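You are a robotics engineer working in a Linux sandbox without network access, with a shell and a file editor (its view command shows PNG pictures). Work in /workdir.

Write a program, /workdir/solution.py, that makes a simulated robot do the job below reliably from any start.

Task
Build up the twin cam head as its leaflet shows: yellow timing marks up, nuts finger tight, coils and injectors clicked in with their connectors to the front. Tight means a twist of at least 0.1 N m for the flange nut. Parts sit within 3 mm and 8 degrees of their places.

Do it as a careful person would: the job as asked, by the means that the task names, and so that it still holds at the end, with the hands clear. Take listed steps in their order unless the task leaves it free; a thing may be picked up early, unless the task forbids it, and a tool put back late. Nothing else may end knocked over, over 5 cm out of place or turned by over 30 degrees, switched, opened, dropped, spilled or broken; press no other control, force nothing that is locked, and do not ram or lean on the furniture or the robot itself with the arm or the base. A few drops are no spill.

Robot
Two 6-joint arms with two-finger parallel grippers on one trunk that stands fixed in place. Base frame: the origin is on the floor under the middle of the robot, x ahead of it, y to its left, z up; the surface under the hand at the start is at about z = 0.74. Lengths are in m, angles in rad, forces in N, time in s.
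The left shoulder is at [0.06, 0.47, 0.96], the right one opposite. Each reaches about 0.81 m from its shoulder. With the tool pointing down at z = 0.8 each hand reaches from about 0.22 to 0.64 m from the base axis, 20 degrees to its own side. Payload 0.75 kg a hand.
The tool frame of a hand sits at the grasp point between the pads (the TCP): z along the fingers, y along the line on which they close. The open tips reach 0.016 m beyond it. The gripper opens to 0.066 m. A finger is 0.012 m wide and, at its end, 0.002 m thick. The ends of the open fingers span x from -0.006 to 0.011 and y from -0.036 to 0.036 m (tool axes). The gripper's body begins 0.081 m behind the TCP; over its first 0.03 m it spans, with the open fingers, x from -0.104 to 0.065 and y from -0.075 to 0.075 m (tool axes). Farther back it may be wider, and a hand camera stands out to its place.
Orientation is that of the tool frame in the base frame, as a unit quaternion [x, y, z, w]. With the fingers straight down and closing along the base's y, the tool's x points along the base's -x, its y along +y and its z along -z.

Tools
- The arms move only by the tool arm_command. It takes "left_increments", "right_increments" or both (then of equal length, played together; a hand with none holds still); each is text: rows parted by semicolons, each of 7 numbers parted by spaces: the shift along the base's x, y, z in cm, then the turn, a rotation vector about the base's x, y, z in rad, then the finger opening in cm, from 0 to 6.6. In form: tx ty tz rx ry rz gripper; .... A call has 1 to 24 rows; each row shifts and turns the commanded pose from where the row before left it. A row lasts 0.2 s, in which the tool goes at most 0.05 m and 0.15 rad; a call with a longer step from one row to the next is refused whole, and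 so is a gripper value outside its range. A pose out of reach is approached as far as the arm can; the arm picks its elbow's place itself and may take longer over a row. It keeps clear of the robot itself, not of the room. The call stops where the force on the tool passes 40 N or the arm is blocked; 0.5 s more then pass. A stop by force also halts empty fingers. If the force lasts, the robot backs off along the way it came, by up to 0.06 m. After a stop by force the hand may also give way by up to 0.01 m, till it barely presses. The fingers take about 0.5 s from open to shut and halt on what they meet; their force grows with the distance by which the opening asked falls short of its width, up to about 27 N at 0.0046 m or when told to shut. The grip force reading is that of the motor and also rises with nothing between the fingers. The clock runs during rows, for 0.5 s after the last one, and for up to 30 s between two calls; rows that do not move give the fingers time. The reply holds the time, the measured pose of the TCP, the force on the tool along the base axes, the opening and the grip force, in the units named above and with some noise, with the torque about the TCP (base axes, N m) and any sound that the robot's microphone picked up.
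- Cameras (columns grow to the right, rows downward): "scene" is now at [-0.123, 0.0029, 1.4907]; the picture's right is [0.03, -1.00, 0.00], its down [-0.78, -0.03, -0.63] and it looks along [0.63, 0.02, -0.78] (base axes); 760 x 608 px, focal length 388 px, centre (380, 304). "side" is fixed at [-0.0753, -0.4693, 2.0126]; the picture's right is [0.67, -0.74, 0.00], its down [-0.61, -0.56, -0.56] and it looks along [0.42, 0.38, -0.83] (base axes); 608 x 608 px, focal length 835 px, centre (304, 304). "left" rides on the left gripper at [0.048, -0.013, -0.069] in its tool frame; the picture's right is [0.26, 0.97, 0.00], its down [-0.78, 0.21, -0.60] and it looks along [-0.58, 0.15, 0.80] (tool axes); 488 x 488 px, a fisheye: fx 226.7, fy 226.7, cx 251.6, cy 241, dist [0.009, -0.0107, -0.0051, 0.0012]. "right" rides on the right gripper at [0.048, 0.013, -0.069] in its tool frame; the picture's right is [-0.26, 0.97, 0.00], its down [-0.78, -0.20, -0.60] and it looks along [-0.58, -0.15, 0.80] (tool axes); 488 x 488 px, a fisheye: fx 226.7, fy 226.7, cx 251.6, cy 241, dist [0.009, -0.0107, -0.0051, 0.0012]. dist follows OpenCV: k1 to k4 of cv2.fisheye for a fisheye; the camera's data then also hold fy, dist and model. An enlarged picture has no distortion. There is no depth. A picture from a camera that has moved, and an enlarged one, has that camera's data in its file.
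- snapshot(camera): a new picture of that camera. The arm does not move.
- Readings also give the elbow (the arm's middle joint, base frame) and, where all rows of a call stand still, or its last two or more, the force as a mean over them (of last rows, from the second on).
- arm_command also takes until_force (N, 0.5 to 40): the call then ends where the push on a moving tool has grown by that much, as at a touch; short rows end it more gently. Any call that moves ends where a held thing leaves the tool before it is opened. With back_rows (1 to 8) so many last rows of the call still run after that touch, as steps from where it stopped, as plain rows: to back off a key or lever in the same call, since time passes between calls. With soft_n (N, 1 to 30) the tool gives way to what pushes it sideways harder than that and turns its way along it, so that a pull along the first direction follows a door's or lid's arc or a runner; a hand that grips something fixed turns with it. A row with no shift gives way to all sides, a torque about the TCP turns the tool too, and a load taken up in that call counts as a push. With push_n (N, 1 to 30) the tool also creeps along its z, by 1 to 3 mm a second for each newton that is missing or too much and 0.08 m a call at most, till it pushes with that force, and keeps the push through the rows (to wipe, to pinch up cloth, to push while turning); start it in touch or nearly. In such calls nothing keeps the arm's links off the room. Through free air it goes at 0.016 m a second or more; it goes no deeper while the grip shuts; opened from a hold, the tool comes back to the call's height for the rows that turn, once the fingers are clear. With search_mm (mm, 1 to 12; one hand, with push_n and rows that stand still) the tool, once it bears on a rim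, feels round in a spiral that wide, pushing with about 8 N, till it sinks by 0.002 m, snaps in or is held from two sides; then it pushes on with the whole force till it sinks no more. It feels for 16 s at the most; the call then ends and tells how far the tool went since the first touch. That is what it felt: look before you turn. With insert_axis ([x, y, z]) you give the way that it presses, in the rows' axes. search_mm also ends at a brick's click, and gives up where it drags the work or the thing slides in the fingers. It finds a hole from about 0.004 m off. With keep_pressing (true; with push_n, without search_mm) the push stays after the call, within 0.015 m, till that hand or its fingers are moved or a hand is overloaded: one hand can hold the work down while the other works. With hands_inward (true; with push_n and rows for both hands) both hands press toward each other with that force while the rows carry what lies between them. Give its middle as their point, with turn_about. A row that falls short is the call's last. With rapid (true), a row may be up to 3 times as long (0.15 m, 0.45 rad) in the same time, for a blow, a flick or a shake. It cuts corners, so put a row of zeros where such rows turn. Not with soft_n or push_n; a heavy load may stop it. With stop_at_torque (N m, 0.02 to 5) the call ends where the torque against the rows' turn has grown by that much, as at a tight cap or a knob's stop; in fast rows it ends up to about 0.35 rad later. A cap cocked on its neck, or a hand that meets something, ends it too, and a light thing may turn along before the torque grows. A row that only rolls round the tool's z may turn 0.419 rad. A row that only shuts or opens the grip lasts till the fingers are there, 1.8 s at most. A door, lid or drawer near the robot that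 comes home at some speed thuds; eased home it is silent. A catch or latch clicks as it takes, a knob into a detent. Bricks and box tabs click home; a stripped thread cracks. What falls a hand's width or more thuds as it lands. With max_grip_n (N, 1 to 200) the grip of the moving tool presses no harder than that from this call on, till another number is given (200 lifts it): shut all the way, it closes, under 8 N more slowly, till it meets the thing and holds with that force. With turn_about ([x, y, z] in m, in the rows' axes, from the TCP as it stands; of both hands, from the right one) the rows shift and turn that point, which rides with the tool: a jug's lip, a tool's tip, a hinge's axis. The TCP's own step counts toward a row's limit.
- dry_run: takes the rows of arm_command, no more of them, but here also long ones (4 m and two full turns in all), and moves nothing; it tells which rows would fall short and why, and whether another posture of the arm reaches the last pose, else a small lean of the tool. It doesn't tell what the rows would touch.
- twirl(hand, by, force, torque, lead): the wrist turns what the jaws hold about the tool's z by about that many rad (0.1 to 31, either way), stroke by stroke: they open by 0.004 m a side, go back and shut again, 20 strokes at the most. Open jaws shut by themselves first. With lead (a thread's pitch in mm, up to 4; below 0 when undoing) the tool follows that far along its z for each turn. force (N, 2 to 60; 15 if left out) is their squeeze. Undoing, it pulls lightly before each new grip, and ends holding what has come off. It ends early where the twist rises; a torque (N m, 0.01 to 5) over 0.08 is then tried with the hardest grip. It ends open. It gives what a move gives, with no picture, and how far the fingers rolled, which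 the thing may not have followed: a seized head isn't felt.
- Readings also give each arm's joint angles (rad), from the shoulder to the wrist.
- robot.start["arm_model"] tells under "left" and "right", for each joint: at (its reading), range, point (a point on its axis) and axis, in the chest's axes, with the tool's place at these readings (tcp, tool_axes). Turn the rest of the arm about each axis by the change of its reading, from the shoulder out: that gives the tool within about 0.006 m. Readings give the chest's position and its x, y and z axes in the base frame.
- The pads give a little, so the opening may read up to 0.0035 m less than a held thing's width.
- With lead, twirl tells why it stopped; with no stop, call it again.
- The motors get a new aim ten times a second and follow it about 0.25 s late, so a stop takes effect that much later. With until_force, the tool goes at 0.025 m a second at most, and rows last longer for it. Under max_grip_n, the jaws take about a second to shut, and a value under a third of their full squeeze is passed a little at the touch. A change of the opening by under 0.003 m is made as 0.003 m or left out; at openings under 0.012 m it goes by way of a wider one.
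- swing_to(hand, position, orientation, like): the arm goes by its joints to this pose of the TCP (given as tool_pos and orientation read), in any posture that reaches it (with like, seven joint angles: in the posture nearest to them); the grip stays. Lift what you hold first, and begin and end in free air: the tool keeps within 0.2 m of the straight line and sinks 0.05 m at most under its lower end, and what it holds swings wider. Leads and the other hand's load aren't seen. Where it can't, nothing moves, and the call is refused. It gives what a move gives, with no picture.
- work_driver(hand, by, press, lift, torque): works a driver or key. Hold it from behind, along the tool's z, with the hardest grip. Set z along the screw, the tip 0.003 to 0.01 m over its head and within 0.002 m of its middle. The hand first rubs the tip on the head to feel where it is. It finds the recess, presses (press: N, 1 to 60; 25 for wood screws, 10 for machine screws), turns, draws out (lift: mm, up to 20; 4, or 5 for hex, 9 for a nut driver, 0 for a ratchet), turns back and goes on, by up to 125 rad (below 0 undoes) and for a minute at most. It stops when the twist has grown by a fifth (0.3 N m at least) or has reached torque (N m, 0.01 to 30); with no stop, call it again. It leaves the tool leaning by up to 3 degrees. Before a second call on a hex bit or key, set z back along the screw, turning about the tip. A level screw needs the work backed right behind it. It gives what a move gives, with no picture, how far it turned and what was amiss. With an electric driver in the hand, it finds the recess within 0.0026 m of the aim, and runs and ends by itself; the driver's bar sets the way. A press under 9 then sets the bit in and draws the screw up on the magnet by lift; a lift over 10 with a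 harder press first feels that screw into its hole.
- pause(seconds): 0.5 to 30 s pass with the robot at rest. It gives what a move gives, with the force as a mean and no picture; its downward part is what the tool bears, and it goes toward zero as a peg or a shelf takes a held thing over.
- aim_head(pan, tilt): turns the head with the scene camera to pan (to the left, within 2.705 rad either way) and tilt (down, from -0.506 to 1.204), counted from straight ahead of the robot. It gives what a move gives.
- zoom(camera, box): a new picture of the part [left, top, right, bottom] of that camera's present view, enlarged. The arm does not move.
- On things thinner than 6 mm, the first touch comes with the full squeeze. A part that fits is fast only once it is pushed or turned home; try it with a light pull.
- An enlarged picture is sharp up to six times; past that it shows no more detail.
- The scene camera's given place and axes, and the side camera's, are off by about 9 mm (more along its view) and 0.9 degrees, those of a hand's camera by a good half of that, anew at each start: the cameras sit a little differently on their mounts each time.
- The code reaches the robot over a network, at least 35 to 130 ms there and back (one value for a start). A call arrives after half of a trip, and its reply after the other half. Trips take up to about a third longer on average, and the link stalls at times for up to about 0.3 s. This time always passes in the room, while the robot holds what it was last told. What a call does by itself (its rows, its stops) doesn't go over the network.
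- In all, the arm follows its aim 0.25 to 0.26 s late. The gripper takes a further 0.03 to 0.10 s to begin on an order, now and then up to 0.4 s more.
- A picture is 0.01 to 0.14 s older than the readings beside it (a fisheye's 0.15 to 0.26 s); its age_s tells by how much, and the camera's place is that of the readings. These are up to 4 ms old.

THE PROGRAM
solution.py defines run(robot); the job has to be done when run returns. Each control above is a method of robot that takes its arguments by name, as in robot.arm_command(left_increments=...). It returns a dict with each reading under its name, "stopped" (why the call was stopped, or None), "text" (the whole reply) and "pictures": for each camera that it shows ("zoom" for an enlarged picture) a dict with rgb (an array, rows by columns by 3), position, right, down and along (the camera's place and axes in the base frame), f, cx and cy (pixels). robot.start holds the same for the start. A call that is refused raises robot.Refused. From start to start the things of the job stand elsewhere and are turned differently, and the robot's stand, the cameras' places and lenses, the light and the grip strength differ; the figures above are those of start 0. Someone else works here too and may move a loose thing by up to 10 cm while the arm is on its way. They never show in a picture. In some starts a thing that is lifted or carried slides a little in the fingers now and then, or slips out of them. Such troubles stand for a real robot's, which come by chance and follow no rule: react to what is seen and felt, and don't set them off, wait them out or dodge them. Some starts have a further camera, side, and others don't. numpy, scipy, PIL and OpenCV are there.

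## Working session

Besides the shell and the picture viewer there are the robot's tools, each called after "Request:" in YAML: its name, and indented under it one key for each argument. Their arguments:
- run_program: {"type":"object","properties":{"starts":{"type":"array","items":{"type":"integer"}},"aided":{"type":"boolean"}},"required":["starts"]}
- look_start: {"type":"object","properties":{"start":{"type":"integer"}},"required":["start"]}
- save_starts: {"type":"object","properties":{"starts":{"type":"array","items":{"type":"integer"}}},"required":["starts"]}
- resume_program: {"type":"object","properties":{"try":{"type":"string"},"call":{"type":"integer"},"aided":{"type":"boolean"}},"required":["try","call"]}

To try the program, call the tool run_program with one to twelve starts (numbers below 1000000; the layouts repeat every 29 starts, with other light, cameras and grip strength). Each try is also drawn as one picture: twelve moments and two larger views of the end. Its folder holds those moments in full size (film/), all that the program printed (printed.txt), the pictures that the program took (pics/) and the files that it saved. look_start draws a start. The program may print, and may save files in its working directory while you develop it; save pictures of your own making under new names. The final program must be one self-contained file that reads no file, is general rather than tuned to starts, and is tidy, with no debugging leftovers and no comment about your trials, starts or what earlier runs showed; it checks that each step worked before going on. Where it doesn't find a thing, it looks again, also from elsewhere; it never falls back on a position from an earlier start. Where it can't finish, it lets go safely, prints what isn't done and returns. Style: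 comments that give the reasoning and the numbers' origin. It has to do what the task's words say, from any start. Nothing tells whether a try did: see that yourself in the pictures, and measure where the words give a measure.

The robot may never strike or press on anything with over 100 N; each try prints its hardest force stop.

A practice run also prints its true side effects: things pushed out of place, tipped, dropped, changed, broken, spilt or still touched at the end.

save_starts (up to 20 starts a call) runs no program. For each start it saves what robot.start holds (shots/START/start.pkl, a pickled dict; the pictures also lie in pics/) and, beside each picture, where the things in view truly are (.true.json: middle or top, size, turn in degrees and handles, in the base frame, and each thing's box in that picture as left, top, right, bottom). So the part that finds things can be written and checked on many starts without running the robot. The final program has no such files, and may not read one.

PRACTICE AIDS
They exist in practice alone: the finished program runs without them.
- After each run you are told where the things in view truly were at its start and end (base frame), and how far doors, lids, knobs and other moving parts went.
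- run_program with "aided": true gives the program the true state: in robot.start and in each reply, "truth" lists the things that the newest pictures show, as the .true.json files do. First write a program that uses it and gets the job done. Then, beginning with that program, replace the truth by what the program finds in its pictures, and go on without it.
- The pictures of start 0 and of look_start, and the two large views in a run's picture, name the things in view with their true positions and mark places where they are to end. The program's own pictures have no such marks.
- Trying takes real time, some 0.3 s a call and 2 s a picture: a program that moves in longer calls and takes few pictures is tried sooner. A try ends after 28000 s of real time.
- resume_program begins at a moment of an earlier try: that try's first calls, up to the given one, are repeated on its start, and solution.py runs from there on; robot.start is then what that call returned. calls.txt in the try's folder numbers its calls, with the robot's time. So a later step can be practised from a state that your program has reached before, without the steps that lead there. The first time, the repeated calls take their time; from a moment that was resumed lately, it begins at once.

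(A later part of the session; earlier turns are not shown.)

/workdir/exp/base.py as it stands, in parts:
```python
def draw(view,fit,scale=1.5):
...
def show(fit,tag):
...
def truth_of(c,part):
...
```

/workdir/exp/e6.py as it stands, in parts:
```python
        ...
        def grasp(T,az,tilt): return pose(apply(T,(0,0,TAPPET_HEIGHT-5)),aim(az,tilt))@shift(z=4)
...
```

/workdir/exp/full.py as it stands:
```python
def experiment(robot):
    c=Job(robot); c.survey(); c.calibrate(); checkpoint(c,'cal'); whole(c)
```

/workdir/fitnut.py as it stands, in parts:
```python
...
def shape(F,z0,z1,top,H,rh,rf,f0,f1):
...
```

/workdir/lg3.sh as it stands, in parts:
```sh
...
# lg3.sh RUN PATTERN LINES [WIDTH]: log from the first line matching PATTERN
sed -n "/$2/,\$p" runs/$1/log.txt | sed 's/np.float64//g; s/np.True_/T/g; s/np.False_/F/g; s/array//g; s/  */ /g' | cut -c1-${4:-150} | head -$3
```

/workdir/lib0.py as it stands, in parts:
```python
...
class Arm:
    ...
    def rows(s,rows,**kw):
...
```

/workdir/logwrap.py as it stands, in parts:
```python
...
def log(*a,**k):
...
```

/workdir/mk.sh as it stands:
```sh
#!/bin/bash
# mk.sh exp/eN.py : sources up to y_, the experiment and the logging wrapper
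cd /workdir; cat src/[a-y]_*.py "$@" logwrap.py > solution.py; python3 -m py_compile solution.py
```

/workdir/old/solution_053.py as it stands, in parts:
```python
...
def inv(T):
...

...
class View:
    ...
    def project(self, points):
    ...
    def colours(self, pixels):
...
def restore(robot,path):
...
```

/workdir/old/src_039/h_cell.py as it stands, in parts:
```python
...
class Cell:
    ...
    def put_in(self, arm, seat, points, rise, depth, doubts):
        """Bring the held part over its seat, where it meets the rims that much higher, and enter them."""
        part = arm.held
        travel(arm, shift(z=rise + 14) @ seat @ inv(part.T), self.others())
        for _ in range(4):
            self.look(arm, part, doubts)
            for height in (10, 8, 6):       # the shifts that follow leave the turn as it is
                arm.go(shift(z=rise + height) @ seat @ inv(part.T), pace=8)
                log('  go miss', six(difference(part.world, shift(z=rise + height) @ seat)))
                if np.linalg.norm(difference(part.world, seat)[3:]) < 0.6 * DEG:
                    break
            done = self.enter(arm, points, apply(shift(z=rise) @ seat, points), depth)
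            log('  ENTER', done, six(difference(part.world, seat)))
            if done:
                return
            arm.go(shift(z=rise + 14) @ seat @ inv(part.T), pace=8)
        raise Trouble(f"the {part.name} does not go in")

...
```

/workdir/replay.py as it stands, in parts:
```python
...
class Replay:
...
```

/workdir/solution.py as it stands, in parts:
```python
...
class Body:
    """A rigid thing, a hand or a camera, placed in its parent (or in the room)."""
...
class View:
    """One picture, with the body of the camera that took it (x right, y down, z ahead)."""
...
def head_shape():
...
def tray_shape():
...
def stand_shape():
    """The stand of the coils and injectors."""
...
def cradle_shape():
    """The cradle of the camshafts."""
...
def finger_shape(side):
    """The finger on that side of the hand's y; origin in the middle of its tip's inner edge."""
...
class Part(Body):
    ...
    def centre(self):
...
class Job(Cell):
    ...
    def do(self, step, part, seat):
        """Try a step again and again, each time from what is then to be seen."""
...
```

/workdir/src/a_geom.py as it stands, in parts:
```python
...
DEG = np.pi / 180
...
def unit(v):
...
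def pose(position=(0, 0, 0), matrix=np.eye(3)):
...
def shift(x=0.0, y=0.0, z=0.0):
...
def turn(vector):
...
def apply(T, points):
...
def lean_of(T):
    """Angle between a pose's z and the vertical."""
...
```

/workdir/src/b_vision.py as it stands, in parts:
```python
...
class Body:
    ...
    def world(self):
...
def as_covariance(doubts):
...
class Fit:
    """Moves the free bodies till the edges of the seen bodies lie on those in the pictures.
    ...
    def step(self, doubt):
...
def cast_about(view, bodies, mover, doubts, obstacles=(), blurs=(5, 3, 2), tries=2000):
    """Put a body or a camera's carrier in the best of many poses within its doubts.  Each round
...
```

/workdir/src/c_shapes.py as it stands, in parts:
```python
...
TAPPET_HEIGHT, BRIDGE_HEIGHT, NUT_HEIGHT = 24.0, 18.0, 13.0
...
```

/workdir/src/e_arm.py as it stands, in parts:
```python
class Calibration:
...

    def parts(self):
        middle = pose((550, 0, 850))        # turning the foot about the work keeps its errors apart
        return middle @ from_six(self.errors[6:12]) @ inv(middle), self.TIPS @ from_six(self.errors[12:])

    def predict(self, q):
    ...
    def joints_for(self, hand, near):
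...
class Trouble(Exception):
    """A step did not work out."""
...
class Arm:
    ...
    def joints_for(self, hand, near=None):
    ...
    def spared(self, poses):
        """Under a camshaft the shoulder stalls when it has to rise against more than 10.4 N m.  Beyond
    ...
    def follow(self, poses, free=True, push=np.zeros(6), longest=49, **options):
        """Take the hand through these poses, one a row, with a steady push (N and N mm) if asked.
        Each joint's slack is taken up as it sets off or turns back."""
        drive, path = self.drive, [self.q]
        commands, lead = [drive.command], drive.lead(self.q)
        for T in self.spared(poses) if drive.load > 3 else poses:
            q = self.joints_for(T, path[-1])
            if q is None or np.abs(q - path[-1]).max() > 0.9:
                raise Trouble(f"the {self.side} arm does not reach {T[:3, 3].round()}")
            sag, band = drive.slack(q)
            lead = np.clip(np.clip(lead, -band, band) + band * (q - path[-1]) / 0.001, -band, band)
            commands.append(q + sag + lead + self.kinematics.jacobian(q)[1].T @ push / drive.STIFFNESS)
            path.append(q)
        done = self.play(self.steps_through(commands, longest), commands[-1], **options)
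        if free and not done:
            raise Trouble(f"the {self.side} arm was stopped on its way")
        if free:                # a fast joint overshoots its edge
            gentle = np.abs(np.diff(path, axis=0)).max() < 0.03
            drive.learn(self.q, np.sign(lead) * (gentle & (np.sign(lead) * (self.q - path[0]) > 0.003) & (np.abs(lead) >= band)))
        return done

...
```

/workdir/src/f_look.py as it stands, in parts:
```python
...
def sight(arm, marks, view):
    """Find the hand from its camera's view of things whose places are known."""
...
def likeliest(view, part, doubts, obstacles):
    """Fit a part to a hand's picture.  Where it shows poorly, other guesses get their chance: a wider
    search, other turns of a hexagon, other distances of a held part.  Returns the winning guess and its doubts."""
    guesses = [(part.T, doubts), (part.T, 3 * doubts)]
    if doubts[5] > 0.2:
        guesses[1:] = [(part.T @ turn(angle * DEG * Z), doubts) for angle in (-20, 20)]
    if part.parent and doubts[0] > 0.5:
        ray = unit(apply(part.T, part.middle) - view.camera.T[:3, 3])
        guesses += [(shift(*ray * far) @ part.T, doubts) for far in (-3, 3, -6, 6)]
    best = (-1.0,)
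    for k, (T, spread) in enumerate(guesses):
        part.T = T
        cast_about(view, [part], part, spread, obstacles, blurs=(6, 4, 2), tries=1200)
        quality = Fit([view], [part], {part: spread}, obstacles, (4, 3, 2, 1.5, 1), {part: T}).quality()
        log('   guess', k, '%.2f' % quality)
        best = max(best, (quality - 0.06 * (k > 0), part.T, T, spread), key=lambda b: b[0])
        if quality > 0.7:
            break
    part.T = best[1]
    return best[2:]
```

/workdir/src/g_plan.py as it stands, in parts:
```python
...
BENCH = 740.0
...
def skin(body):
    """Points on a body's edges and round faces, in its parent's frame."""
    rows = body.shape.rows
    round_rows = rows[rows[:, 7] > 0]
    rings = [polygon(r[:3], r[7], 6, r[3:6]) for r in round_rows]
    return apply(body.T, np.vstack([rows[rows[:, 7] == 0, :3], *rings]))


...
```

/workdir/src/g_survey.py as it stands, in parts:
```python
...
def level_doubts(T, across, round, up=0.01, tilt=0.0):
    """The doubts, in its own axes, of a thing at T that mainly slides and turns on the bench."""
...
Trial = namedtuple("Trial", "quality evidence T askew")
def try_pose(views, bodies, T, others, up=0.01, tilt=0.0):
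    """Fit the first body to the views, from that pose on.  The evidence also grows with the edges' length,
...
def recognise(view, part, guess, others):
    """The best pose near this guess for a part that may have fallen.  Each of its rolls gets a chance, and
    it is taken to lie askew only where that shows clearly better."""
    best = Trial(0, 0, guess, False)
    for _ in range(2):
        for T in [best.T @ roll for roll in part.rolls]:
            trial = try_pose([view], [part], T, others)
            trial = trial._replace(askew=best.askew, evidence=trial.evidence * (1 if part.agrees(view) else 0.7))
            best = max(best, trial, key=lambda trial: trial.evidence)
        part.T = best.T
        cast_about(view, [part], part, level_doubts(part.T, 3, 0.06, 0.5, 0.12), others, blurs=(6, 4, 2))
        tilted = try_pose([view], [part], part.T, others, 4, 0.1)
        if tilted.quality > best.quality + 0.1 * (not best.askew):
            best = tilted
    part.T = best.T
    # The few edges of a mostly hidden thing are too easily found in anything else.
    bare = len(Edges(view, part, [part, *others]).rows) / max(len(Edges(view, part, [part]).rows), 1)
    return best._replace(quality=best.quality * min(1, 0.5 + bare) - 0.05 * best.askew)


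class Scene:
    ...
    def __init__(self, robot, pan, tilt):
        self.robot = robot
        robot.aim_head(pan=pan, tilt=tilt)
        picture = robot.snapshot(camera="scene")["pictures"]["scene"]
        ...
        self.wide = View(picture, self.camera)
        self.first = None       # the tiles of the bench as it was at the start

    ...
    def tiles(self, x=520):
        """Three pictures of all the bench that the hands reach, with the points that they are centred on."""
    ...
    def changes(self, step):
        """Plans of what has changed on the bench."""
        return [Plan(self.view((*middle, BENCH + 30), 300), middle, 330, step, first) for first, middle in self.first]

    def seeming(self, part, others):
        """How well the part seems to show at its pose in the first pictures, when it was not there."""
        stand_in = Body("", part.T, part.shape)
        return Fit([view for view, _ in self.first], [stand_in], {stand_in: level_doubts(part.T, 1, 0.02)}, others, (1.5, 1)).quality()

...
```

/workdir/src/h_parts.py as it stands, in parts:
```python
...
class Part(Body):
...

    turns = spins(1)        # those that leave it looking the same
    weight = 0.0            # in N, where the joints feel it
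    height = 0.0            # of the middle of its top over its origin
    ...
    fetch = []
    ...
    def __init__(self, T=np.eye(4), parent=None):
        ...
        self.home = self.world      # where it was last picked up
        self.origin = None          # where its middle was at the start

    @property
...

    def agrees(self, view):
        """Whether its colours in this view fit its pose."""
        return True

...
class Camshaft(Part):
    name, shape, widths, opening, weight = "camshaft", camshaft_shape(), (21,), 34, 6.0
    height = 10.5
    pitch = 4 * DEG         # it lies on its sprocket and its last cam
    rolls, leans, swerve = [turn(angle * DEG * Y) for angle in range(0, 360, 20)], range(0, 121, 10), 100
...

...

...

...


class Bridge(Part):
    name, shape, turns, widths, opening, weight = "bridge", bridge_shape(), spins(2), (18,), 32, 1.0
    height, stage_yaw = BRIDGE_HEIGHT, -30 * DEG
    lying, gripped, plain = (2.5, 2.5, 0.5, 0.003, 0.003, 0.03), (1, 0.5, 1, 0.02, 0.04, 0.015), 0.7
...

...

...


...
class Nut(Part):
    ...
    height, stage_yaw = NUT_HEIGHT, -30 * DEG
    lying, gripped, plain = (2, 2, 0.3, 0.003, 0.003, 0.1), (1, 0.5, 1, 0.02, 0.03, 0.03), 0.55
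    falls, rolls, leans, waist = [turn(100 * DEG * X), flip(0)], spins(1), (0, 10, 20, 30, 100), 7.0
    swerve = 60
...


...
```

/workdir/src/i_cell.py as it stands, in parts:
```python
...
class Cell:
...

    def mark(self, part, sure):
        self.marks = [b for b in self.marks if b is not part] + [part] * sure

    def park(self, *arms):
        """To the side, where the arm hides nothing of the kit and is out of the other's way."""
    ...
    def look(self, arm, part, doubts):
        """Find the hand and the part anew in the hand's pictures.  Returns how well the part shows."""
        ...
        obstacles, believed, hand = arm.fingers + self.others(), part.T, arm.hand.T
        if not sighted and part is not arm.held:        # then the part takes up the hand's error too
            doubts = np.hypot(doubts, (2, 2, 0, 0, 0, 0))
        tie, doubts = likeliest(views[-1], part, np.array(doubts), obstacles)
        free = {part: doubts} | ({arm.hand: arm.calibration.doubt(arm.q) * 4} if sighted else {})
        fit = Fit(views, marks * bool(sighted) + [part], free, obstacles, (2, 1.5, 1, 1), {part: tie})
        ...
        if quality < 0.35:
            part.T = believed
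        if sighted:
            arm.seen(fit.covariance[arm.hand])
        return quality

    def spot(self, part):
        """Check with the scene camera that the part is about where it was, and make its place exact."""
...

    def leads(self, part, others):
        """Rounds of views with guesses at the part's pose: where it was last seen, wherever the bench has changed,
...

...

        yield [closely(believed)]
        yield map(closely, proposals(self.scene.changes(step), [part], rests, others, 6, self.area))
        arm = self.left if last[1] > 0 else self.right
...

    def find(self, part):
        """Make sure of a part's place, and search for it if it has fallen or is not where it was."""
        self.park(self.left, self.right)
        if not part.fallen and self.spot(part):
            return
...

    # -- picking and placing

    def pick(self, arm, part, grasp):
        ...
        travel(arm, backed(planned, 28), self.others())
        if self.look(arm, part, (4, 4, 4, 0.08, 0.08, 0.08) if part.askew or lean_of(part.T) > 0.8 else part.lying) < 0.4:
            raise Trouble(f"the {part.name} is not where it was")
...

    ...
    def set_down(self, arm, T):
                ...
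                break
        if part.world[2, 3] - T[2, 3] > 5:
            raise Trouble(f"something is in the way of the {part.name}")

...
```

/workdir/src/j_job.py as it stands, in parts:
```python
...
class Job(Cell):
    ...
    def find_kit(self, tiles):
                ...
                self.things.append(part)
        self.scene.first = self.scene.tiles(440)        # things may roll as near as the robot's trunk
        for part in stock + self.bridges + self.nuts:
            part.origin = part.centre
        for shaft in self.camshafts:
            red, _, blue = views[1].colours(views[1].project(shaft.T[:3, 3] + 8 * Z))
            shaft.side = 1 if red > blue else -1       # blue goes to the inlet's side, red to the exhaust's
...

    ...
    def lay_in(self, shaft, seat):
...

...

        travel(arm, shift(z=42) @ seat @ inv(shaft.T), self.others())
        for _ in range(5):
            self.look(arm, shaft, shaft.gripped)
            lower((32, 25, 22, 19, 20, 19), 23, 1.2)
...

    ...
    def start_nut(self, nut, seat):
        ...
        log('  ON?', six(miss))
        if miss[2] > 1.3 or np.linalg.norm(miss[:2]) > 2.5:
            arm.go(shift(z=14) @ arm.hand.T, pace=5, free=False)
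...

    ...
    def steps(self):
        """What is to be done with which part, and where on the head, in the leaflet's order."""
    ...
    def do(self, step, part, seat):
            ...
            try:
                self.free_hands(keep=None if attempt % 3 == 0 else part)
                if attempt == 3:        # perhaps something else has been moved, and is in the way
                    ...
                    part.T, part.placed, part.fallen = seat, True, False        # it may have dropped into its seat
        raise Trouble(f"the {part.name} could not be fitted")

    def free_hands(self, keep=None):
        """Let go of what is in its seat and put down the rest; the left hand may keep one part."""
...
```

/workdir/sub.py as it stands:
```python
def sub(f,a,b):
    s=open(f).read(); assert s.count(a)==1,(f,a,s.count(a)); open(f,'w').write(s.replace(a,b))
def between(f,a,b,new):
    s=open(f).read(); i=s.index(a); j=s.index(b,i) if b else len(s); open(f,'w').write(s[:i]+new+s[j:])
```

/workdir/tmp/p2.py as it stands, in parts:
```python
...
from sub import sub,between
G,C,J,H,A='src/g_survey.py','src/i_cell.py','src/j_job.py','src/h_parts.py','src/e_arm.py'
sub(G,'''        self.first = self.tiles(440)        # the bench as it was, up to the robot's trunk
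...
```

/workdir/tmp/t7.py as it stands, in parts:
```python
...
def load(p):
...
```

```bash
cd /workdir && grep -B3 "do not get to" runs/05[0-3]_start*/log.txt | grep -v "start8/" | grep -v "guess\|^--" | sed 's/np.float64//g; s/array//g; s/  */ /g; s/runs.//; s/.log.txt//' | cut -c1-190 | head -40
```

```text
050_start6- SHORT
050_start6- SHORT
050_start6- at [-13.14 3.72 34.2 -5.31 -5.18 -0.33]
050_start6:TROUBLE the fingers do not get to the camshaft ('v117', ([278., -73., 768.]), [(([275., -68., 761.]), 17, -89.0), (([340., 11., 760.]), 4, -89.0)]) call 978
052_start1- STOPPED stopped in row 3 (left hand): the force on the tool passed its limit at 51 N (the readings are from after the stop); the commanded pose is now the measured one [-2. 0. 4.
052_start1- STOPPED stopped in row 6 (left hand): the force on the tool passed its limit at 46 N (the readings are from after the stop); the commanded pose is now the measured one [-2.6 -0.5
052_start1- at [ 12.92 5.6 26.34 -2.4 -16.28 2.17]
052_start1:TROUBLE the fingers do not get to the tappet ('v006', ([540., 281., 756.]), [(([524., 325., 755.]), 0, -101.0), (([592., 325., 760.]), 69, -87.0)])
052_start1- [v024] look tappet marks 0.7 part 0.49 0.58 [ 20.01 -11.29 26.92 -2.74 7.62 0.01] hand [-0.02 -0.14 0. -0. 0.03 -0.02]
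052_start1- at [ 3.75 -5.02 12.9 -2.55 -2.53 0.26]
052_start1:TROUBLE the fingers do not get to the tappet ('v025', ([556., 283., 755.]), [(([592., 325., 760.]), 69, -87.0), (([528., 337., 759.]), 0, -112.0)])
052_start7- [v012] look tappet marks 0.66 part 0.42 0.46 [ -7.92 -12.78 -19.88 4.03 8.22 0.25] hand [-0.15 -0.07 0.01 -0.08 -0.17 0.01]
052_start7- at [ 0.39 7.53 5.55 -0.3 -0.18 2.01]
052_start7:TROUBLE the fingers do not get to the tappet ('v013', ([686., 455., 760.]), [(([617., 385., 754.]), 90, 3.0), (([581., 481., 755.]), 0, -90.0)])
052_start9- SHORT
052_start9- SHORT
052_start9- at [-3.69 -4.81 25.68 -5.89 11.59 -1.28]
052_start9:TROUBLE the fingers do not get to the camshaft ('v101', ([247., -17., 754.]), [(([247., -15., 760.]), 175, -66.0), (([ 683., -180., 773.]), 0, -90.0)])
053_start42- [v065] look bridge marks 0.8 part 0.70 0.70 [ 1.29 -0.15 -0.35 -0. 0. -0.3 ] hand [-0.14 -0.03 0.28 -0.08 0.05 -0.04]
053_start42- at [ 1.32 1.16 4.77 -0.22 0.04 0.55]
053_start42:TROUBLE the fingers do not get to the bridge ('v066', ([ 551., -146., 749.]), [(([ 552., -147., 749.]), 0, -6.0), (([596., 30., 859.]), 0, -90.0)])
```

```bash
cd /workdir && cat tmp/t7.py; ls tmp/nl | wc -l
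```

```text
import sys,glob,os,pickle; sys.path.insert(0,'/workdir'); os.chdir('/workdir/tmp')
import solution as S; from solution import *
S.log=lambda *a,**k:None
shapes={'finger':None,'head':head_shape(),'bridge':Bridge.shape,'camshaft':Camshaft.shape,'tappet':Tappet.shape,'nut':Nut.shape}
def load(p):
    d=pickle.load(open(p,'rb')); hand=Body('hand',d['hand']); cam=Body('cam',d['cam'],parent=hand)
    v=View(dict(rgb=d['rgb'],f=d['f'],cx=d['centre'][0],cy=d['centre'][1]),cam); nut=Nut(d['T'],hand)
    obs=[Body('f',shift(0,s*d['width']/2,0),finger_shape(s),hand) for s in(-1,1)]+[Body(n,T,shapes[n]) for n,T in d['obs'] if shapes.get(n)]
    return v,nut,obs
def fitq(v,nut,obs,T,spread):
    nut.T=T; cast_about(v,[nut],nut,spread,obs,blurs=(6,4,2),tries=1200)
    f=Fit([v],[nut],{nut:spread},obs,(4,3,2,1.5,1),{nut:T}); return f,six(to_six(inv(T)@nut.T))
if __name__=='__main__':
  ims=[]
  for p in sorted(glob.glob('nl/*_1.pkl'),key=lambda p:p.split('_')[1]):
    v,nut,obs=load(p); T=nut.T; tilt=np.arccos(-nut.T[2,2])/DEG
    f,d=fitq(v,nut,obs,T,np.array((0.3,0.4,0.6,0.008,0.004,0.02))); 
    if '_12_' in p: ims.append(cv2.resize(draw(v,f,3)[400:1100,400:1100],(380,380),interpolation=cv2.INTER_AREA))
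    g,e=fitq(v,nut,obs,T,np.array(Nut.gripped))
    print(p[3:-6],'%.0f'%tilt,'%.2f'%f.quality(),d,'%.2f'%g.quality(),e)
  ims+=[ims[0]*0]*(12-len(ims)); cv2.imwrite('a.png',np.vstack([np.hstack(ims[i:i+4]) for i in (0,4,8)])[...,::-1])
79
```

```bash
cd /workdir && cp -r src old/src_053 && cat > tmp/ed1.py <<'EOF'
import sys; sys.path.insert(0,'/workdir')
from sub import *
# skin
sub('src/g_plan.py','''    """Points on a body's edges and round faces, in its parent's frame."""''','''    """Points on a body's edges, round faces and corners, in its parent's frame."""''')
sub('src/g_plan.py','np.vstack([rows[rows[:, 7] == 0, :3], *rings])','np.vstack([rows[rows[:, 7] == 0, :3], *rings, *body.shape.corners])')
# poses on the way
sub('src/e_arm.py','''        for T in self.spared(poses) if drive.load > 3 else poses:
            q = self.joints_for(T, path[-1])
''','''        poses = self.spared(poses) if drive.load > 3 else poses
        for T in poses:
            q = self.joints_for(T, path[-1])
            if q is None and T is not poses[-1]:        # as when it sets off from the very end of its reach
                continue
''')
# likeliest
between('src/f_look.py','    guesses = [(part.T, doubts), (part.T, 3 * doubts)]','    best = (-1.0,)','''    guesses, spreads = [(part.T, doubts), (part.T, 9 * doubts)], np.sqrt(np.diag(doubts))
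    if spreads[5] > 0.2:
        guesses[1:] = [(part.T @ turn(angle * DEG * Z), doubts) for angle in (-20, 20)]
    if part.parent and spreads[0] > 0.5:
        ray = unit(apply(part.T, part.middle) - view.camera.T[:3, 3])
        guesses += [(shift(*ray * far) @ part.T, doubts) for far in (-3, 3, -6, 6)]
''')
sub('src/i_cell.py','''        if not sighted and part is not arm.held:        # then the part takes up the hand's error too
            doubts = np.hypot(doubts, (2, 2, 0, 0, 0, 0))
        tie, doubts = likeliest(views[-1], part, np.array(doubts), obstacles)
''','''        doubts = as_covariance(doubts)
        if not sighted and part is not arm.held:        # then the part takes up the hand's error too
            doubts = doubts + level_doubts(part.T, 2, 0)
        tie, doubts = likeliest(views[-1], part, doubts, obstacles)
''')
sub('src/i_cell.py','''            part.T = believed
        if sighted:
            arm.seen''','''            part.T = believed
        elif part is not arm.held:
            part.ground(wide)
        if sighted:
            arm.seen''')
sub('src/i_cell.py','(4, 4, 4, 0.08, 0.08, 0.08) if part.askew or lean_of(part.T) > 0.8 else part.lying','part.doubts()')
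sub('src/i_cell.py','''        if part.world[2, 3] - T[2, 3] > 5:
''','''        if part.world[2, 3] - T[2, 3] > 9:      # the lowest thing, a nut, is 13 mm high
''')
sub('src/h_parts.py','''    def agrees(self, view):
        """Whether its colours in this view fit its pose."""
''','''    def doubts(self):
        """How far it may lie from its believed pose."""
        if self.askew:
            return as_covariance((4, 4, 4, 0.08, 0.08, 0.08))
        if lean_of(self.T) < 0.8:
            return as_covariance(self.lying)
        return level_doubts(self.T, 3, 0.08, 0.5 + self.reach / 80, 0.03) + as_covariance((0, 0, 0, *0.1 * self.axis))

    def ground(self, view):
        """A picture tells little of distance: a pose that reaches into the bench is drawn back along the line of sight."""
        deep, ray = BENCH - 1 - apply(self.T, self.shape.corners)[:, 2].min(), view.camera.world[:3, 3] - self.centre
        self.T = shift(*ray / ray[2] * max(deep, 0)) @ self.T

    def agrees(self, view):
        """Whether its colours in this view fit its pose."""
''')
sub('src/h_parts.py','''    weight = 0.0            # in N''','''    axis = Z                # about which it may roll when it lies on its side
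    weight = 0.0            # in N''')
sub('src/h_parts.py','''    height = 10.5
''','''    height, axis = 10.5, Y
''')
sub('src/h_parts.py','''    height, stage_yaw = BRIDGE_HEIGHT, -30 * DEG''','''    height, stage_yaw, axis = BRIDGE_HEIGHT, -30 * DEG, np.zeros(3)''')
sub('src/h_parts.py','''        self.origin = None          # where its middle was at the start
''','''        self.origin = None          # where its middle was when the bench was last pictured
        self.misses = []            # where a hand has come for it in vain
''')
sub('src/h_parts.py','''    lying, gripped, plain = (2, 2, 0.3, 0.003, 0.003, 0.1), (1, 0.5, 1, 0.02, 0.03, 0.03), 0.55
''','''    # The camera sees a held nut edge on, which tells less of its distance and tilt than is known from the grasp.
    lying, gripped, plain = (2, 2, 0.3, 0.003, 0.003, 0.1), (0.3, 0.4, 1, 0.008, 0.005, 0.02), 0.55
''')
# recognise
between('src/g_survey.py','    for _ in range(2):\n        for T in [best.T @ roll','    part.T = best.T\n    # The few','''    for tilt in (0, 0.1, 0.1):
        for T in [best.T @ roll for roll in part.rolls]:
            trial = try_pose([view], [part], T, others)
            trial = trial._replace(askew=best.askew, evidence=trial.evidence * (1 if part.agrees(view) else 0.7))
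            best = max(best, trial, key=lambda trial: trial.evidence)
        part.T = best.T
        cast_about(view, [part], part, level_doubts(part.T, 3, 0.08, 5 * tilt, tilt), others, blurs=(6, 4, 2))
        trial = try_pose([view], [part], part.T, others, 40 * tilt, tilt)
        if trial.quality > best.quality + 0.1 * (trial.askew and not best.askew):
            part.ground(view)
            best = trial._replace(T=part.T)
''')
sub('src/g_survey.py',"self.first = None       # the tiles of the bench as it was at the start","self.earlier = None     # tiles of the bench, from when all places were last known")
sub('src/g_survey.py',"330, step, first) for first, middle in self.first]","330, step, view) for view, middle in self.earlier]")
sub('src/g_survey.py',"in the first pictures, when","in the earlier pictures, when")
sub('src/g_survey.py',"[view for view, _ in self.first]","[view for view, _ in self.earlier]")
sub('src/j_job.py','''        self.scene.first = self.scene.tiles(440)        # things may roll as near as the robot's trunk
        for part in stock + self.bridges + self.nuts:
            part.origin = part.centre
''','''        self.picture_bench()
''')
sub('src/i_cell.py','''    def leads(self, part, others):''','''    def picture_bench(self):
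        """Keep pictures to tell later changes by.  Things may roll as near as the robot's trunk."""
        self.scene.earlier = self.scene.tiles(440)
        for part in self.parts():
            part.origin = part.centre

    def take_stock(self):
        """Make sure of the places of the parts that lie loose on the bench."""
        self.park(self.left, self.right)
        for part in self.parts():
            if not (part.placed or part in self.marks or part.parent):
                self.find(part)

    def leads(self, part, others):''')
sub('src/i_cell.py','''    def mark(self, part, sure):''','''    def parts(self):
        return [b for b in self.things if isinstance(b, Part)]

    def mark(self, part, sure):''')
between('src/i_cell.py','        if not part.fallen and self.spot(part):','    # -- picking and placing','''        if not part.fallen and not part.missed() and self.spot(part):
            return
        self.mark(part, False)
        others, best = self.others(part), Trial(0, 0, part.T, part.askew)
        for leads, enough in zip(self.leads(part, others), (0.8, part.plain + 0.1, 1)):
            for view, guess in leads:
                trial = recognise(view, part, guess, others)
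                quality = trial.quality
                if np.linalg.norm(part.centre - part.origin) > 15:      # any clutter shows some 30 % of the edges
                    quality -= max(self.scene.seeming(part, others) - 0.3, 0)
                log('   guess', part.name, '%.2f %.2f' % (trial.quality, quality), part.missed(), trial.askew, part.centre, 'lean %.0f' % (lean_of(part.T) / DEG))
                if quality > part.plain - 0.05:         # where it was missed before, it is only the last resort
                    best = max(best, trial._replace(quality=quality * 0.85 ** part.missed()), key=lambda trial: trial.quality)
                if best.T is trial.T: show(Fit([view], [part], {}, others, (1,)), 'find_' + part.name)
                if best.quality > 0.8:
                    break
            part.T, part.askew = best.T, best.askew
            log('  FOUND' if best.quality else '  not found', part.name, '%.2f' % best.quality, part.askew, part.centre, 'z', part.T[:3, 2], truth_of(self, part))
            if best.quality > enough:
                break
        if not best.quality:
            raise Trouble(f"the {part.name} is nowhere to be seen")
        part.fallen = False

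''')
sub('src/h_parts.py','''    def doubts(self):''','''    def missed(self):
        """How often a hand has come in vain to where it is now believed to lie."""
        return sum(np.linalg.norm(self.centre - place) < 15 for place in self.misses)

    def doubts(self):''')
sub('src/i_cell.py','[part], rests, others, 6, self.area))','[part], rests, others, 8, self.area))')
between('src/j_job.py','                self.free_hands(keep=None if attempt','        raise Trouble(f"the {part.name} could not be fitted")','''                self.free_hands(keep=part if attempt % 2 else None)
                if attempt == 0 and not any(other.placed for other in self.parts() if other.name == part.name):
                    self.take_stock()       # with the first of each kind
                    self.picture_bench()
                if attempt == 4:            # perhaps something else has been moved, and is in the way
                    self.take_stock()
                if not part.placed and part is not self.left.held and (attempt or part not in self.marks):
                    self.find(part)
                return step(part, seat)
            except (Trouble, self.robot.Refused) as trouble:
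                log('TROUBLE', trouble, truth_of(self, part))
                print(f"Setback: {trouble}.")
                if part.fallen and np.linalg.norm((part.centre - apply(seat, part.middle))[:2]) < 12:
                    part.T, part.placed, part.fallen = seat, True, False        # it may have dropped into its seat
                elif not (part.fallen or part.placed or part.parent):
                    part.misses.append(part.centre)
''')
sub('src/j_job.py','''        self.picture_bench()
        for shaft in''','''        for shaft in''')
sub('src/j_job.py','if miss[2] > 1.3 or np','if not -0.9 < miss[2] < 1.3 or np')
sub('src/i_cell.py','''        for _ in range(5):
            self.look(arm, part, doubts)''','''        for _ in range(4):
            self.look(arm, part, doubts)''')
EOF
python3 tmp/ed1.py && ./mk.sh exp/base.py exp/full.py && grep -n "scene.first\|\.first" src/*.py exp/base.py
```

```text
(no output)
```

```bash
cd /workdir && python3 - <<'EOF'
import sys; sys.path.insert(0,'/workdir')
from sub import *
sub('src/j_job.py','''        for shaft in self.camshafts:
            red,''','''        self.picture_bench()
        for shaft in self.camshafts:
            red,''')
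sub('src/j_job.py','''                if attempt == 0 and not any(other.placed for other in self.parts() if other.name == part.name):
                    self.take_stock()       # with the first of each kind
                    self.picture_bench()
''','''                kinds = {other.name for other in self.parts() if other.placed}
                if attempt == 0 and kinds and part.name not in kinds:       # the last kind has left its places bare
                    self.take_stock()
                    self.picture_bench()
''')
EOF
./mk.sh exp/base.py exp/full.py
cat > tmp/t8.py <<'EOF'
import sys,os; sys.path.insert(0,'/workdir'); sys.path.insert(0,'/workdir/old'); os.chdir('/workdir/tmp')
import solution_053 as S; from replay import Replay
import numpy as np
from solution_053 import *
S.log=lambda *a,**k:None; S.note=lambda **k:None
class Stop(Exception): pass
n=[0]
def show(fit,tag):
    if tag!='injector': return
    v=fit.edges[-1].view; b=[e.body for e in fit.edges if e.body.name==tag and e.body in fit.free][0]
    eye=apply(inv(b.world),v.camera.world[:3,3]); out=[]
    for zs,r in ((np.arange(-10,0,0.1),6.9),(np.arange(-62,-46,0.1),6.8)):
        u=unit(eye*(1,1,0)); c=v.colours(v.project(apply(b.world,r*u+zs[:,None]*Z))); blue=c[:,2]-c[:,0]
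        k=blue>0.5*blue.max(); out+= [zs[k].min().round(1),zs[k].max().round(1),int(blue.max())]
    print('held' if b.parent else 'free','elev %.0f'%(np.arctan2(eye[2]+30,np.hypot(*eye[:2]))/DEG),'q %.2f'%fit.quality([b]),out); n[0]+=1
    if n[0]%3==0: raise Stop
S.show=show
for st in (6,31,32,36):
  for k in (16,17):
    run='053_start%d'%st; r=Replay(run); r.strict=False; c=S.restore(r,'/workdir/runs/%s/ck_s%02d.pkl'%(run,k-1)); S.CELL[0]=c; n[0]=0
    step,part,seat=c.steps()[k]
    try: c.free_hands(); step(part,seat)
    except (Stop,S.Trouble,AssertionError) as e: pass
EOF
python3 tmp/t8.py | sed 's/np.float64//g'
```

```text
free elev 53 q 0.86 [(-6.3), (-1.9), 49, (-62.0), (-55.5), 13]Traceback (most recent call last):
  File "/workdir/tmp/t8.py", line 22, in <module>
    try: c.free_hands(); step(part,seat)
                         ~~~~^^^^^^^^^^^
  File "/workdir/old/solution_053.py", line 2226, in click_in
    self.look(arm, part, part.gripped)
    ~~~~~~~~~^^^^^^^^^^^^^^^^^^^^^^^^^
  File "/workdir/old/solution_053.py", line 1709, in look
    show(fit, part.name)
    ~~~~^^^^^^^^^^^^^^^^
  File "/workdir/tmp/t8.py", line 14, in show
    k=blue>0.5*blue.max(); out+= [zs[k].min().round(1),zs[k].max().round(1),int(blue.max())]
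                                  ~~~~~~~~~^^
    return umr_minimum(a, axis, None, out, keepdims, initial, where)
ValueError: zero-size array to reduction operation minimum which has no identity
```

```bash
cd /workdir && sed -i 's/k=blue>0.5\*blue.max()/blue=blue-np.median(blue); k=blue>=0.5*blue.max()/' tmp/t8.py && python3 tmp/t8.py | sed 's/np.float64//g' | head -14; cd runs/053_start6; python3 -c "
import cv2,glob,numpy as np
ims=[]
for f in sorted(glob.glob('v*_injector.jpg'))[:4]:
    im=cv2.imread(f); im=im[:, -732:]
    ims.append(cv2.resize(im,(480,480)))
cv2.imwrite('/workdir/tmp/m.jpg',np.hstack(ims))"
```

```text
free elev 53 q 0.86 [(-5.7), (-2.7), 27, (-62.0), (-56.1), 10]
held elev 43 q 0.60 [(-5.7), (-3.5), 24, (-55.0), (-46.1), 21]
held elev 43 q 0.62 [(-5.6), (-0.1), 18, (-55.2), (-46.1), 16]
free elev 49 q 0.76 [(-5.8), (-3.1), 27, (-62.0), (-57.6), 8]
held elev 40 q 0.67 [(-5.6), (-3.7), 15, (-54.3), (-46.1), 30]
held elev 40 q 0.62 [(-5.7), (-3.8), 17, (-54.9), (-46.1), 24]
free elev 52 q 0.80 [(-5.9), (-3.2), 48, (-62.0), (-57.4), 12]
held elev 45 q 0.67 [(-6.1), (-3.5), 55, (-54.6), (-46.1), 76]
held elev 45 q 0.70 [(-6.1), (-3.6), 53, (-54.7), (-46.1), 67]
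free elev 48 q 0.77 [(-5.8), (-3.4), 30, (-62.0), (-57.7), 12]
held elev 42 q 0.72 [(-6.0), (-0.1), 45, (-54.7), (-46.1), 64]
held elev 42 q 0.68 [(-5.8), (-0.1), 47, (-54.7), (-46.1), 73]
free elev 51 q 0.76 [(-5.8), (-3.2), 48, (-51.8), (-46.1), 3]
held elev 44 q 0.57 [(-6.0), (-0.1), 50, (-54.7), (-46.1), 69]
```

View /workdir/tmp/m.jpg

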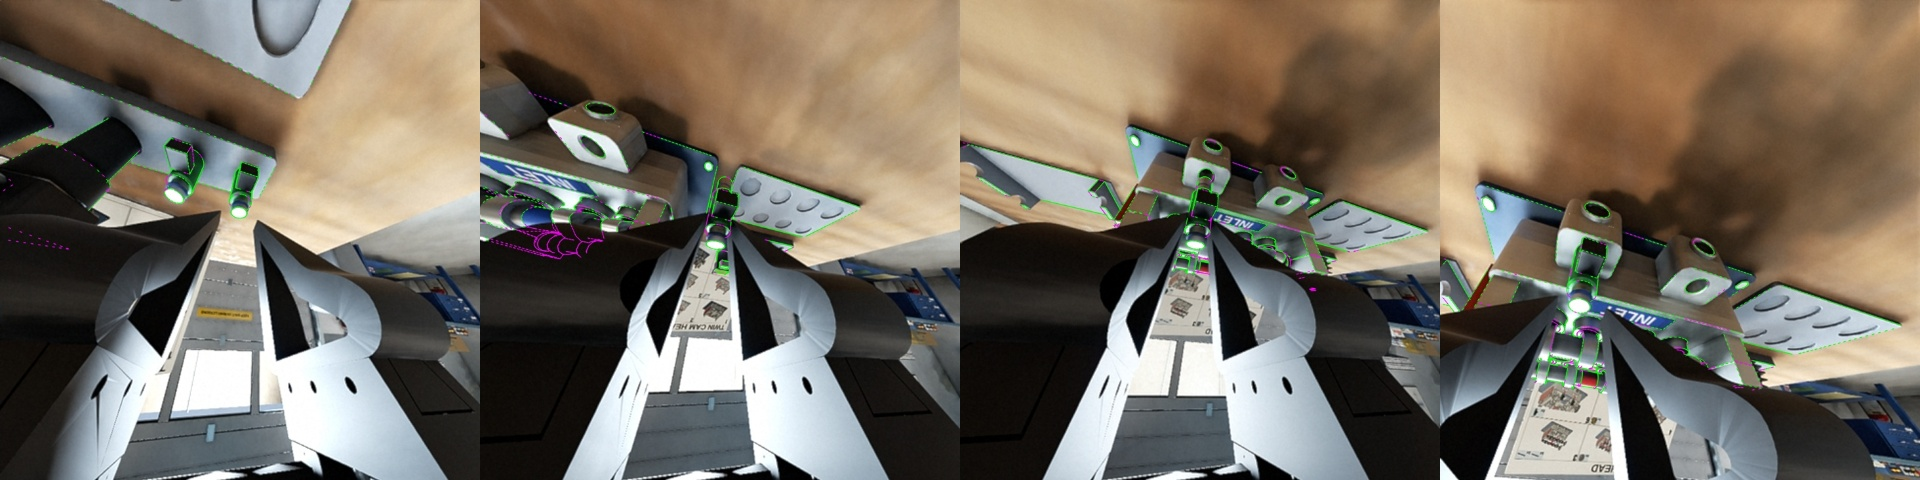

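```bash
cd /workdir && mkdir -p tmp/rc && cat > tmp/t9.py <<'EOF'
# dump recognise()/likeliest() inputs of a run from a checkpoint on
import sys,os,pickle; sys.path.insert(0,'/workdir'); sys.path.insert(0,'/workdir/old'); os.chdir('/workdir/tmp')
import solution_053 as S; from replay import Replay
import numpy as np
S.log=lambda *a,**k:None; S.note=lambda **k:None; S.show=lambda *a:None; S.print=lambda *a:None
st,k,most=map(int,sys.argv[1:4]); n=[0]
class Stop(BaseException): pass
def dump(kind,view,part,T,obs):
    n[0]+=1
    pickle.dump(dict(kind=kind,rgb=view.rgb,f=view.f,centre=view.centre,dist=view.dist,cam=view.camera.world,T=T,name=part.name,askew=part.askew,obs=[(b.name,b.world) for b in obs if b is not part]),open('rc/%d_%03d_%s.pkl'%(st,n[0],kind),'wb'))
    if n[0]>=most: raise Stop
ol,orc=S.likeliest,S.recognise
def lk(view,part,doubts,obs):
    if not part.parent: dump('look',view,part,part.T,obs)
    return ol(view,part,doubts,obs)
def rc(view,part,guess,obs): dump('rec',view,part,guess,obs); return orc(view,part,guess,obs)
S.likeliest=lk; S.recognise=rc
run='053_start%d'%st; r=Replay(run); r.strict=False; c=S.restore(r,'/workdir/runs/%s/ck_s%02d.pkl'%(run,k-1)); S.CELL[0]=c
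try: c.do(*c.steps()[k])
except (Stop,S.Trouble,AssertionError) as e: print(n,repr(e))
EOF
(python3 tmp/t9.py 8 16 75 & python3 tmp/t9.py 30 10 4; wait); ls tmp/rc | wc -l
cat > tmp/t10.py <<'EOF'
import sys,glob,os,pickle,time; sys.path.insert(0,'/workdir'); os.chdir('/workdir/tmp')
import solution as S; from solution import *
S.log=lambda *a,**k:None
K={c.name:c for c in (Tappet,Camshaft,Bridge,Nut,Injector,Coil)}
sh={'head':head_shape(),'tray':tray_shape(),'stand':stand_shape(),'cradle':cradle_shape()}|{n:c.shape for n,c in K.items()}
for p in sorted(glob.glob('rc/'+sys.argv[1])):
    d=pickle.load(open(p,'rb')); v=View(dict(rgb=d['rgb'],f=d['f'],cx=d['centre'][0],cy=d['centre'][1],dist=d['dist'],model='fisheye' if d['dist'] is not None else ''),Body('cam',d['cam']))
    part=K[d['name']](d['T']); part.askew=d['askew']; fs=iter((-1,1)); obs=[Body(n,T,sh[n] if n in sh else finger_shape(next(fs))) for n,T in d['obs']]
    if part.centre[0]>680 or part.centre[1]<-200: continue
    t=time.time()
    if d['kind']=='rec': tr=recognise(v,part,d['T'],obs); q=tr.quality; a=tr.askew
    else:
        tie,db=likeliest(v,part,part.doubts(),obs); q=Fit([v],[part],{part:db},obs,(2,1.5,1,1),{part:tie}).quality(); part.ground(v); a=part.askew
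    print(p[3:-4],'hand' if d['cam'][2,3]<1200 else 'scene','%.2f'%q,a,part.centre.round(),'lean %.0f'%(lean_of(part.T)/DEG),'roll %.0f'%(np.arcsin(part.T[2,0])/DEG),'%.1fs'%(time.time()-t))
EOF
python3 tmp/t10.py '*' > tmp/o1.txt; cat tmp/o1.txt
```

```text
[3] Trouble('the bridge could not be fitted')
[75] Stop()
78
30_001_look hand 0.97 False [ 423. -139.  749.] lean 0 roll -0 0.2s
30_002_look hand 0.82 False [351.  10. 748.] lean 0 roll 0 0.3s
30_003_rec scene 0.95 False [349.   9. 748.] lean 0 roll 0 1.2s
8_001_look hand 0.78 False [638. 489. 775.] lean 1 roll -1 0.2s
8_002_rec scene 0.14 False [638. 489. 775.] lean 1 roll -1 1.3s
8_009_rec hand 0.60 False [631. 506. 766.] lean 90 roll 0 1.0s
8_011_rec hand 0.56 False [654. 467. 766.] lean 90 roll 0 0.9s
8_013_rec hand 0.51 False [642. 484. 766.] lean 90 roll 0 0.8s
8_014_look hand 0.23 False [638. 487. 766.] lean 90 roll 7 0.3s
8_015_rec scene 0.21 False [635. 488. 766.] lean 90 roll -0 1.0s
8_018_rec scene 0.71 True [513. 392. 752.] lean 86 roll 4 1.0s
8_022_look hand 0.63 True [510. 391. 756.] lean 85 roll 2 0.3s
8_023_rec scene 0.70 False [388. 342. 748.] lean 90 roll 5 1.0s
8_030_look hand 0.49 False [388. 341. 749.] lean 83 roll 3 0.3s
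8_031_look hand 0.47 False [387. 343. 749.] lean 92 roll -8 0.2s
8_032_rec scene 0.46 False [389. 338. 750.] lean 90 roll -12 1.0s
8_039_rec hand 0.63 False [391. 338. 748.] lean 90 roll -0 0.8s
8_040_rec hand 0.60 False [391. 338. 748.] lean 90 roll 0 0.7s
8_041_rec hand 0.50 False [384. 346. 754.] lean 90 roll -90 0.8s
8_042_rec hand 0.51 False [380. 348. 754.] lean 90 roll -90 0.8s
8_043_rec hand 0.62 False [391. 338. 748.] lean 90 roll 0 0.8s
8_044_look hand 0.63 False [391. 337. 748.] lean 86 roll 2 0.4s
8_045_rec scene 0.55 False [391. 338. 747.] lean 88 roll 3 1.2s
8_052_rec hand 0.69 False [392. 338. 748.] lean 90 roll 0 0.9s
8_053_rec hand 0.64 False [392. 338. 748.] lean 90 roll 0 0.9s
8_054_rec hand 0.48 False [384. 347. 754.] lean 90 roll -90 0.9s
8_055_rec hand 0.40 False [375. 324. 754.] lean 90 roll -90 0.9s
8_056_rec hand 0.51 False [383. 349. 754.] lean 90 roll -90 0.9s
8_057_look hand 0.54 False [391. 337. 748.] lean 87 roll 2 0.3s
8_058_look hand 0.51 False [391. 336. 748.] lean 92 roll -2 0.3s
8_059_look hand 0.62 False [391. 337. 748.] lean 89 roll -1 0.3s
8_060_look hand 0.62 False [388. 338. 752.] lean 95 roll -4 0.3s
8_061_look hand 0.58 False [391. 338. 748.] lean 93 roll 2 0.3s
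8_062_look hand 0.54 False [393. 337. 748.] lean 86 roll 6 0.3s
8_063_look hand 0.55 False [391. 338. 748.] lean 89 roll 2 0.3s
8_064_look hand 0.60 False [390. 338. 750.] lean 97 roll 2 0.3s
8_065_rec scene 0.53 False [395. 341. 748.] lean 90 roll 5 0.9s
8_072_rec hand 0.65 False [395. 341. 748.] lean 90 roll -0 0.7s
8_073_rec hand 0.64 False [395. 341. 748.] lean 90 roll 0 0.8s
8_074_rec hand 0.47 False [378. 327. 754.] lean 90 roll -90 0.8s
8_075_rec hand 0.65 False [394. 342. 748.] lean 90 roll -0 0.8s
```

```bash
cd /workdir && cat >> tmp/t10.py <<'EOF'
    if len(sys.argv)>2:
        f=Fit([v],[part],{},obs,(1,)); s=6*60/np.ptp(v.project(part.centre+np.outer((-30,30),v.camera.world[:3,0]))[:,0])*1.5; im=draw(v,f,s); c=(v.project(part.centre)*s).astype(int)
        im=np.pad(im,((400,400),(400,400),(0,0)))[c[1]+50:c[1]+750,c[0]+130:c[0]+670]; IMS=globals().setdefault('IMS',[]); IMS.append(im); cv2.imwrite('m.jpg',np.hstack(IMS)[...,::-1])
EOF
python3 tmp/t10.py '8_0[34][012]_[lr]*' x | head -3;  python3 tmp/t10.py '8_03[012]*' x
```

```text
8_030_look hand 0.49 False [388. 341. 749.] lean 83 roll 3 0.3s
8_031_look hand 0.47 False [387. 343. 749.] lean 92 roll -8 0.3s
8_032_rec scene 0.46 False [389. 338. 750.] lean 90 roll -12 0.9s
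8_030_look hand 0.49 False [388. 341. 749.] lean 83 roll 3 0.3s
8_031_look hand 0.47 False [387. 343. 749.] lean 92 roll -8 0.3s
8_032_rec scene 0.46 False [389. 338. 750.] lean 90 roll -12 1.0s
```

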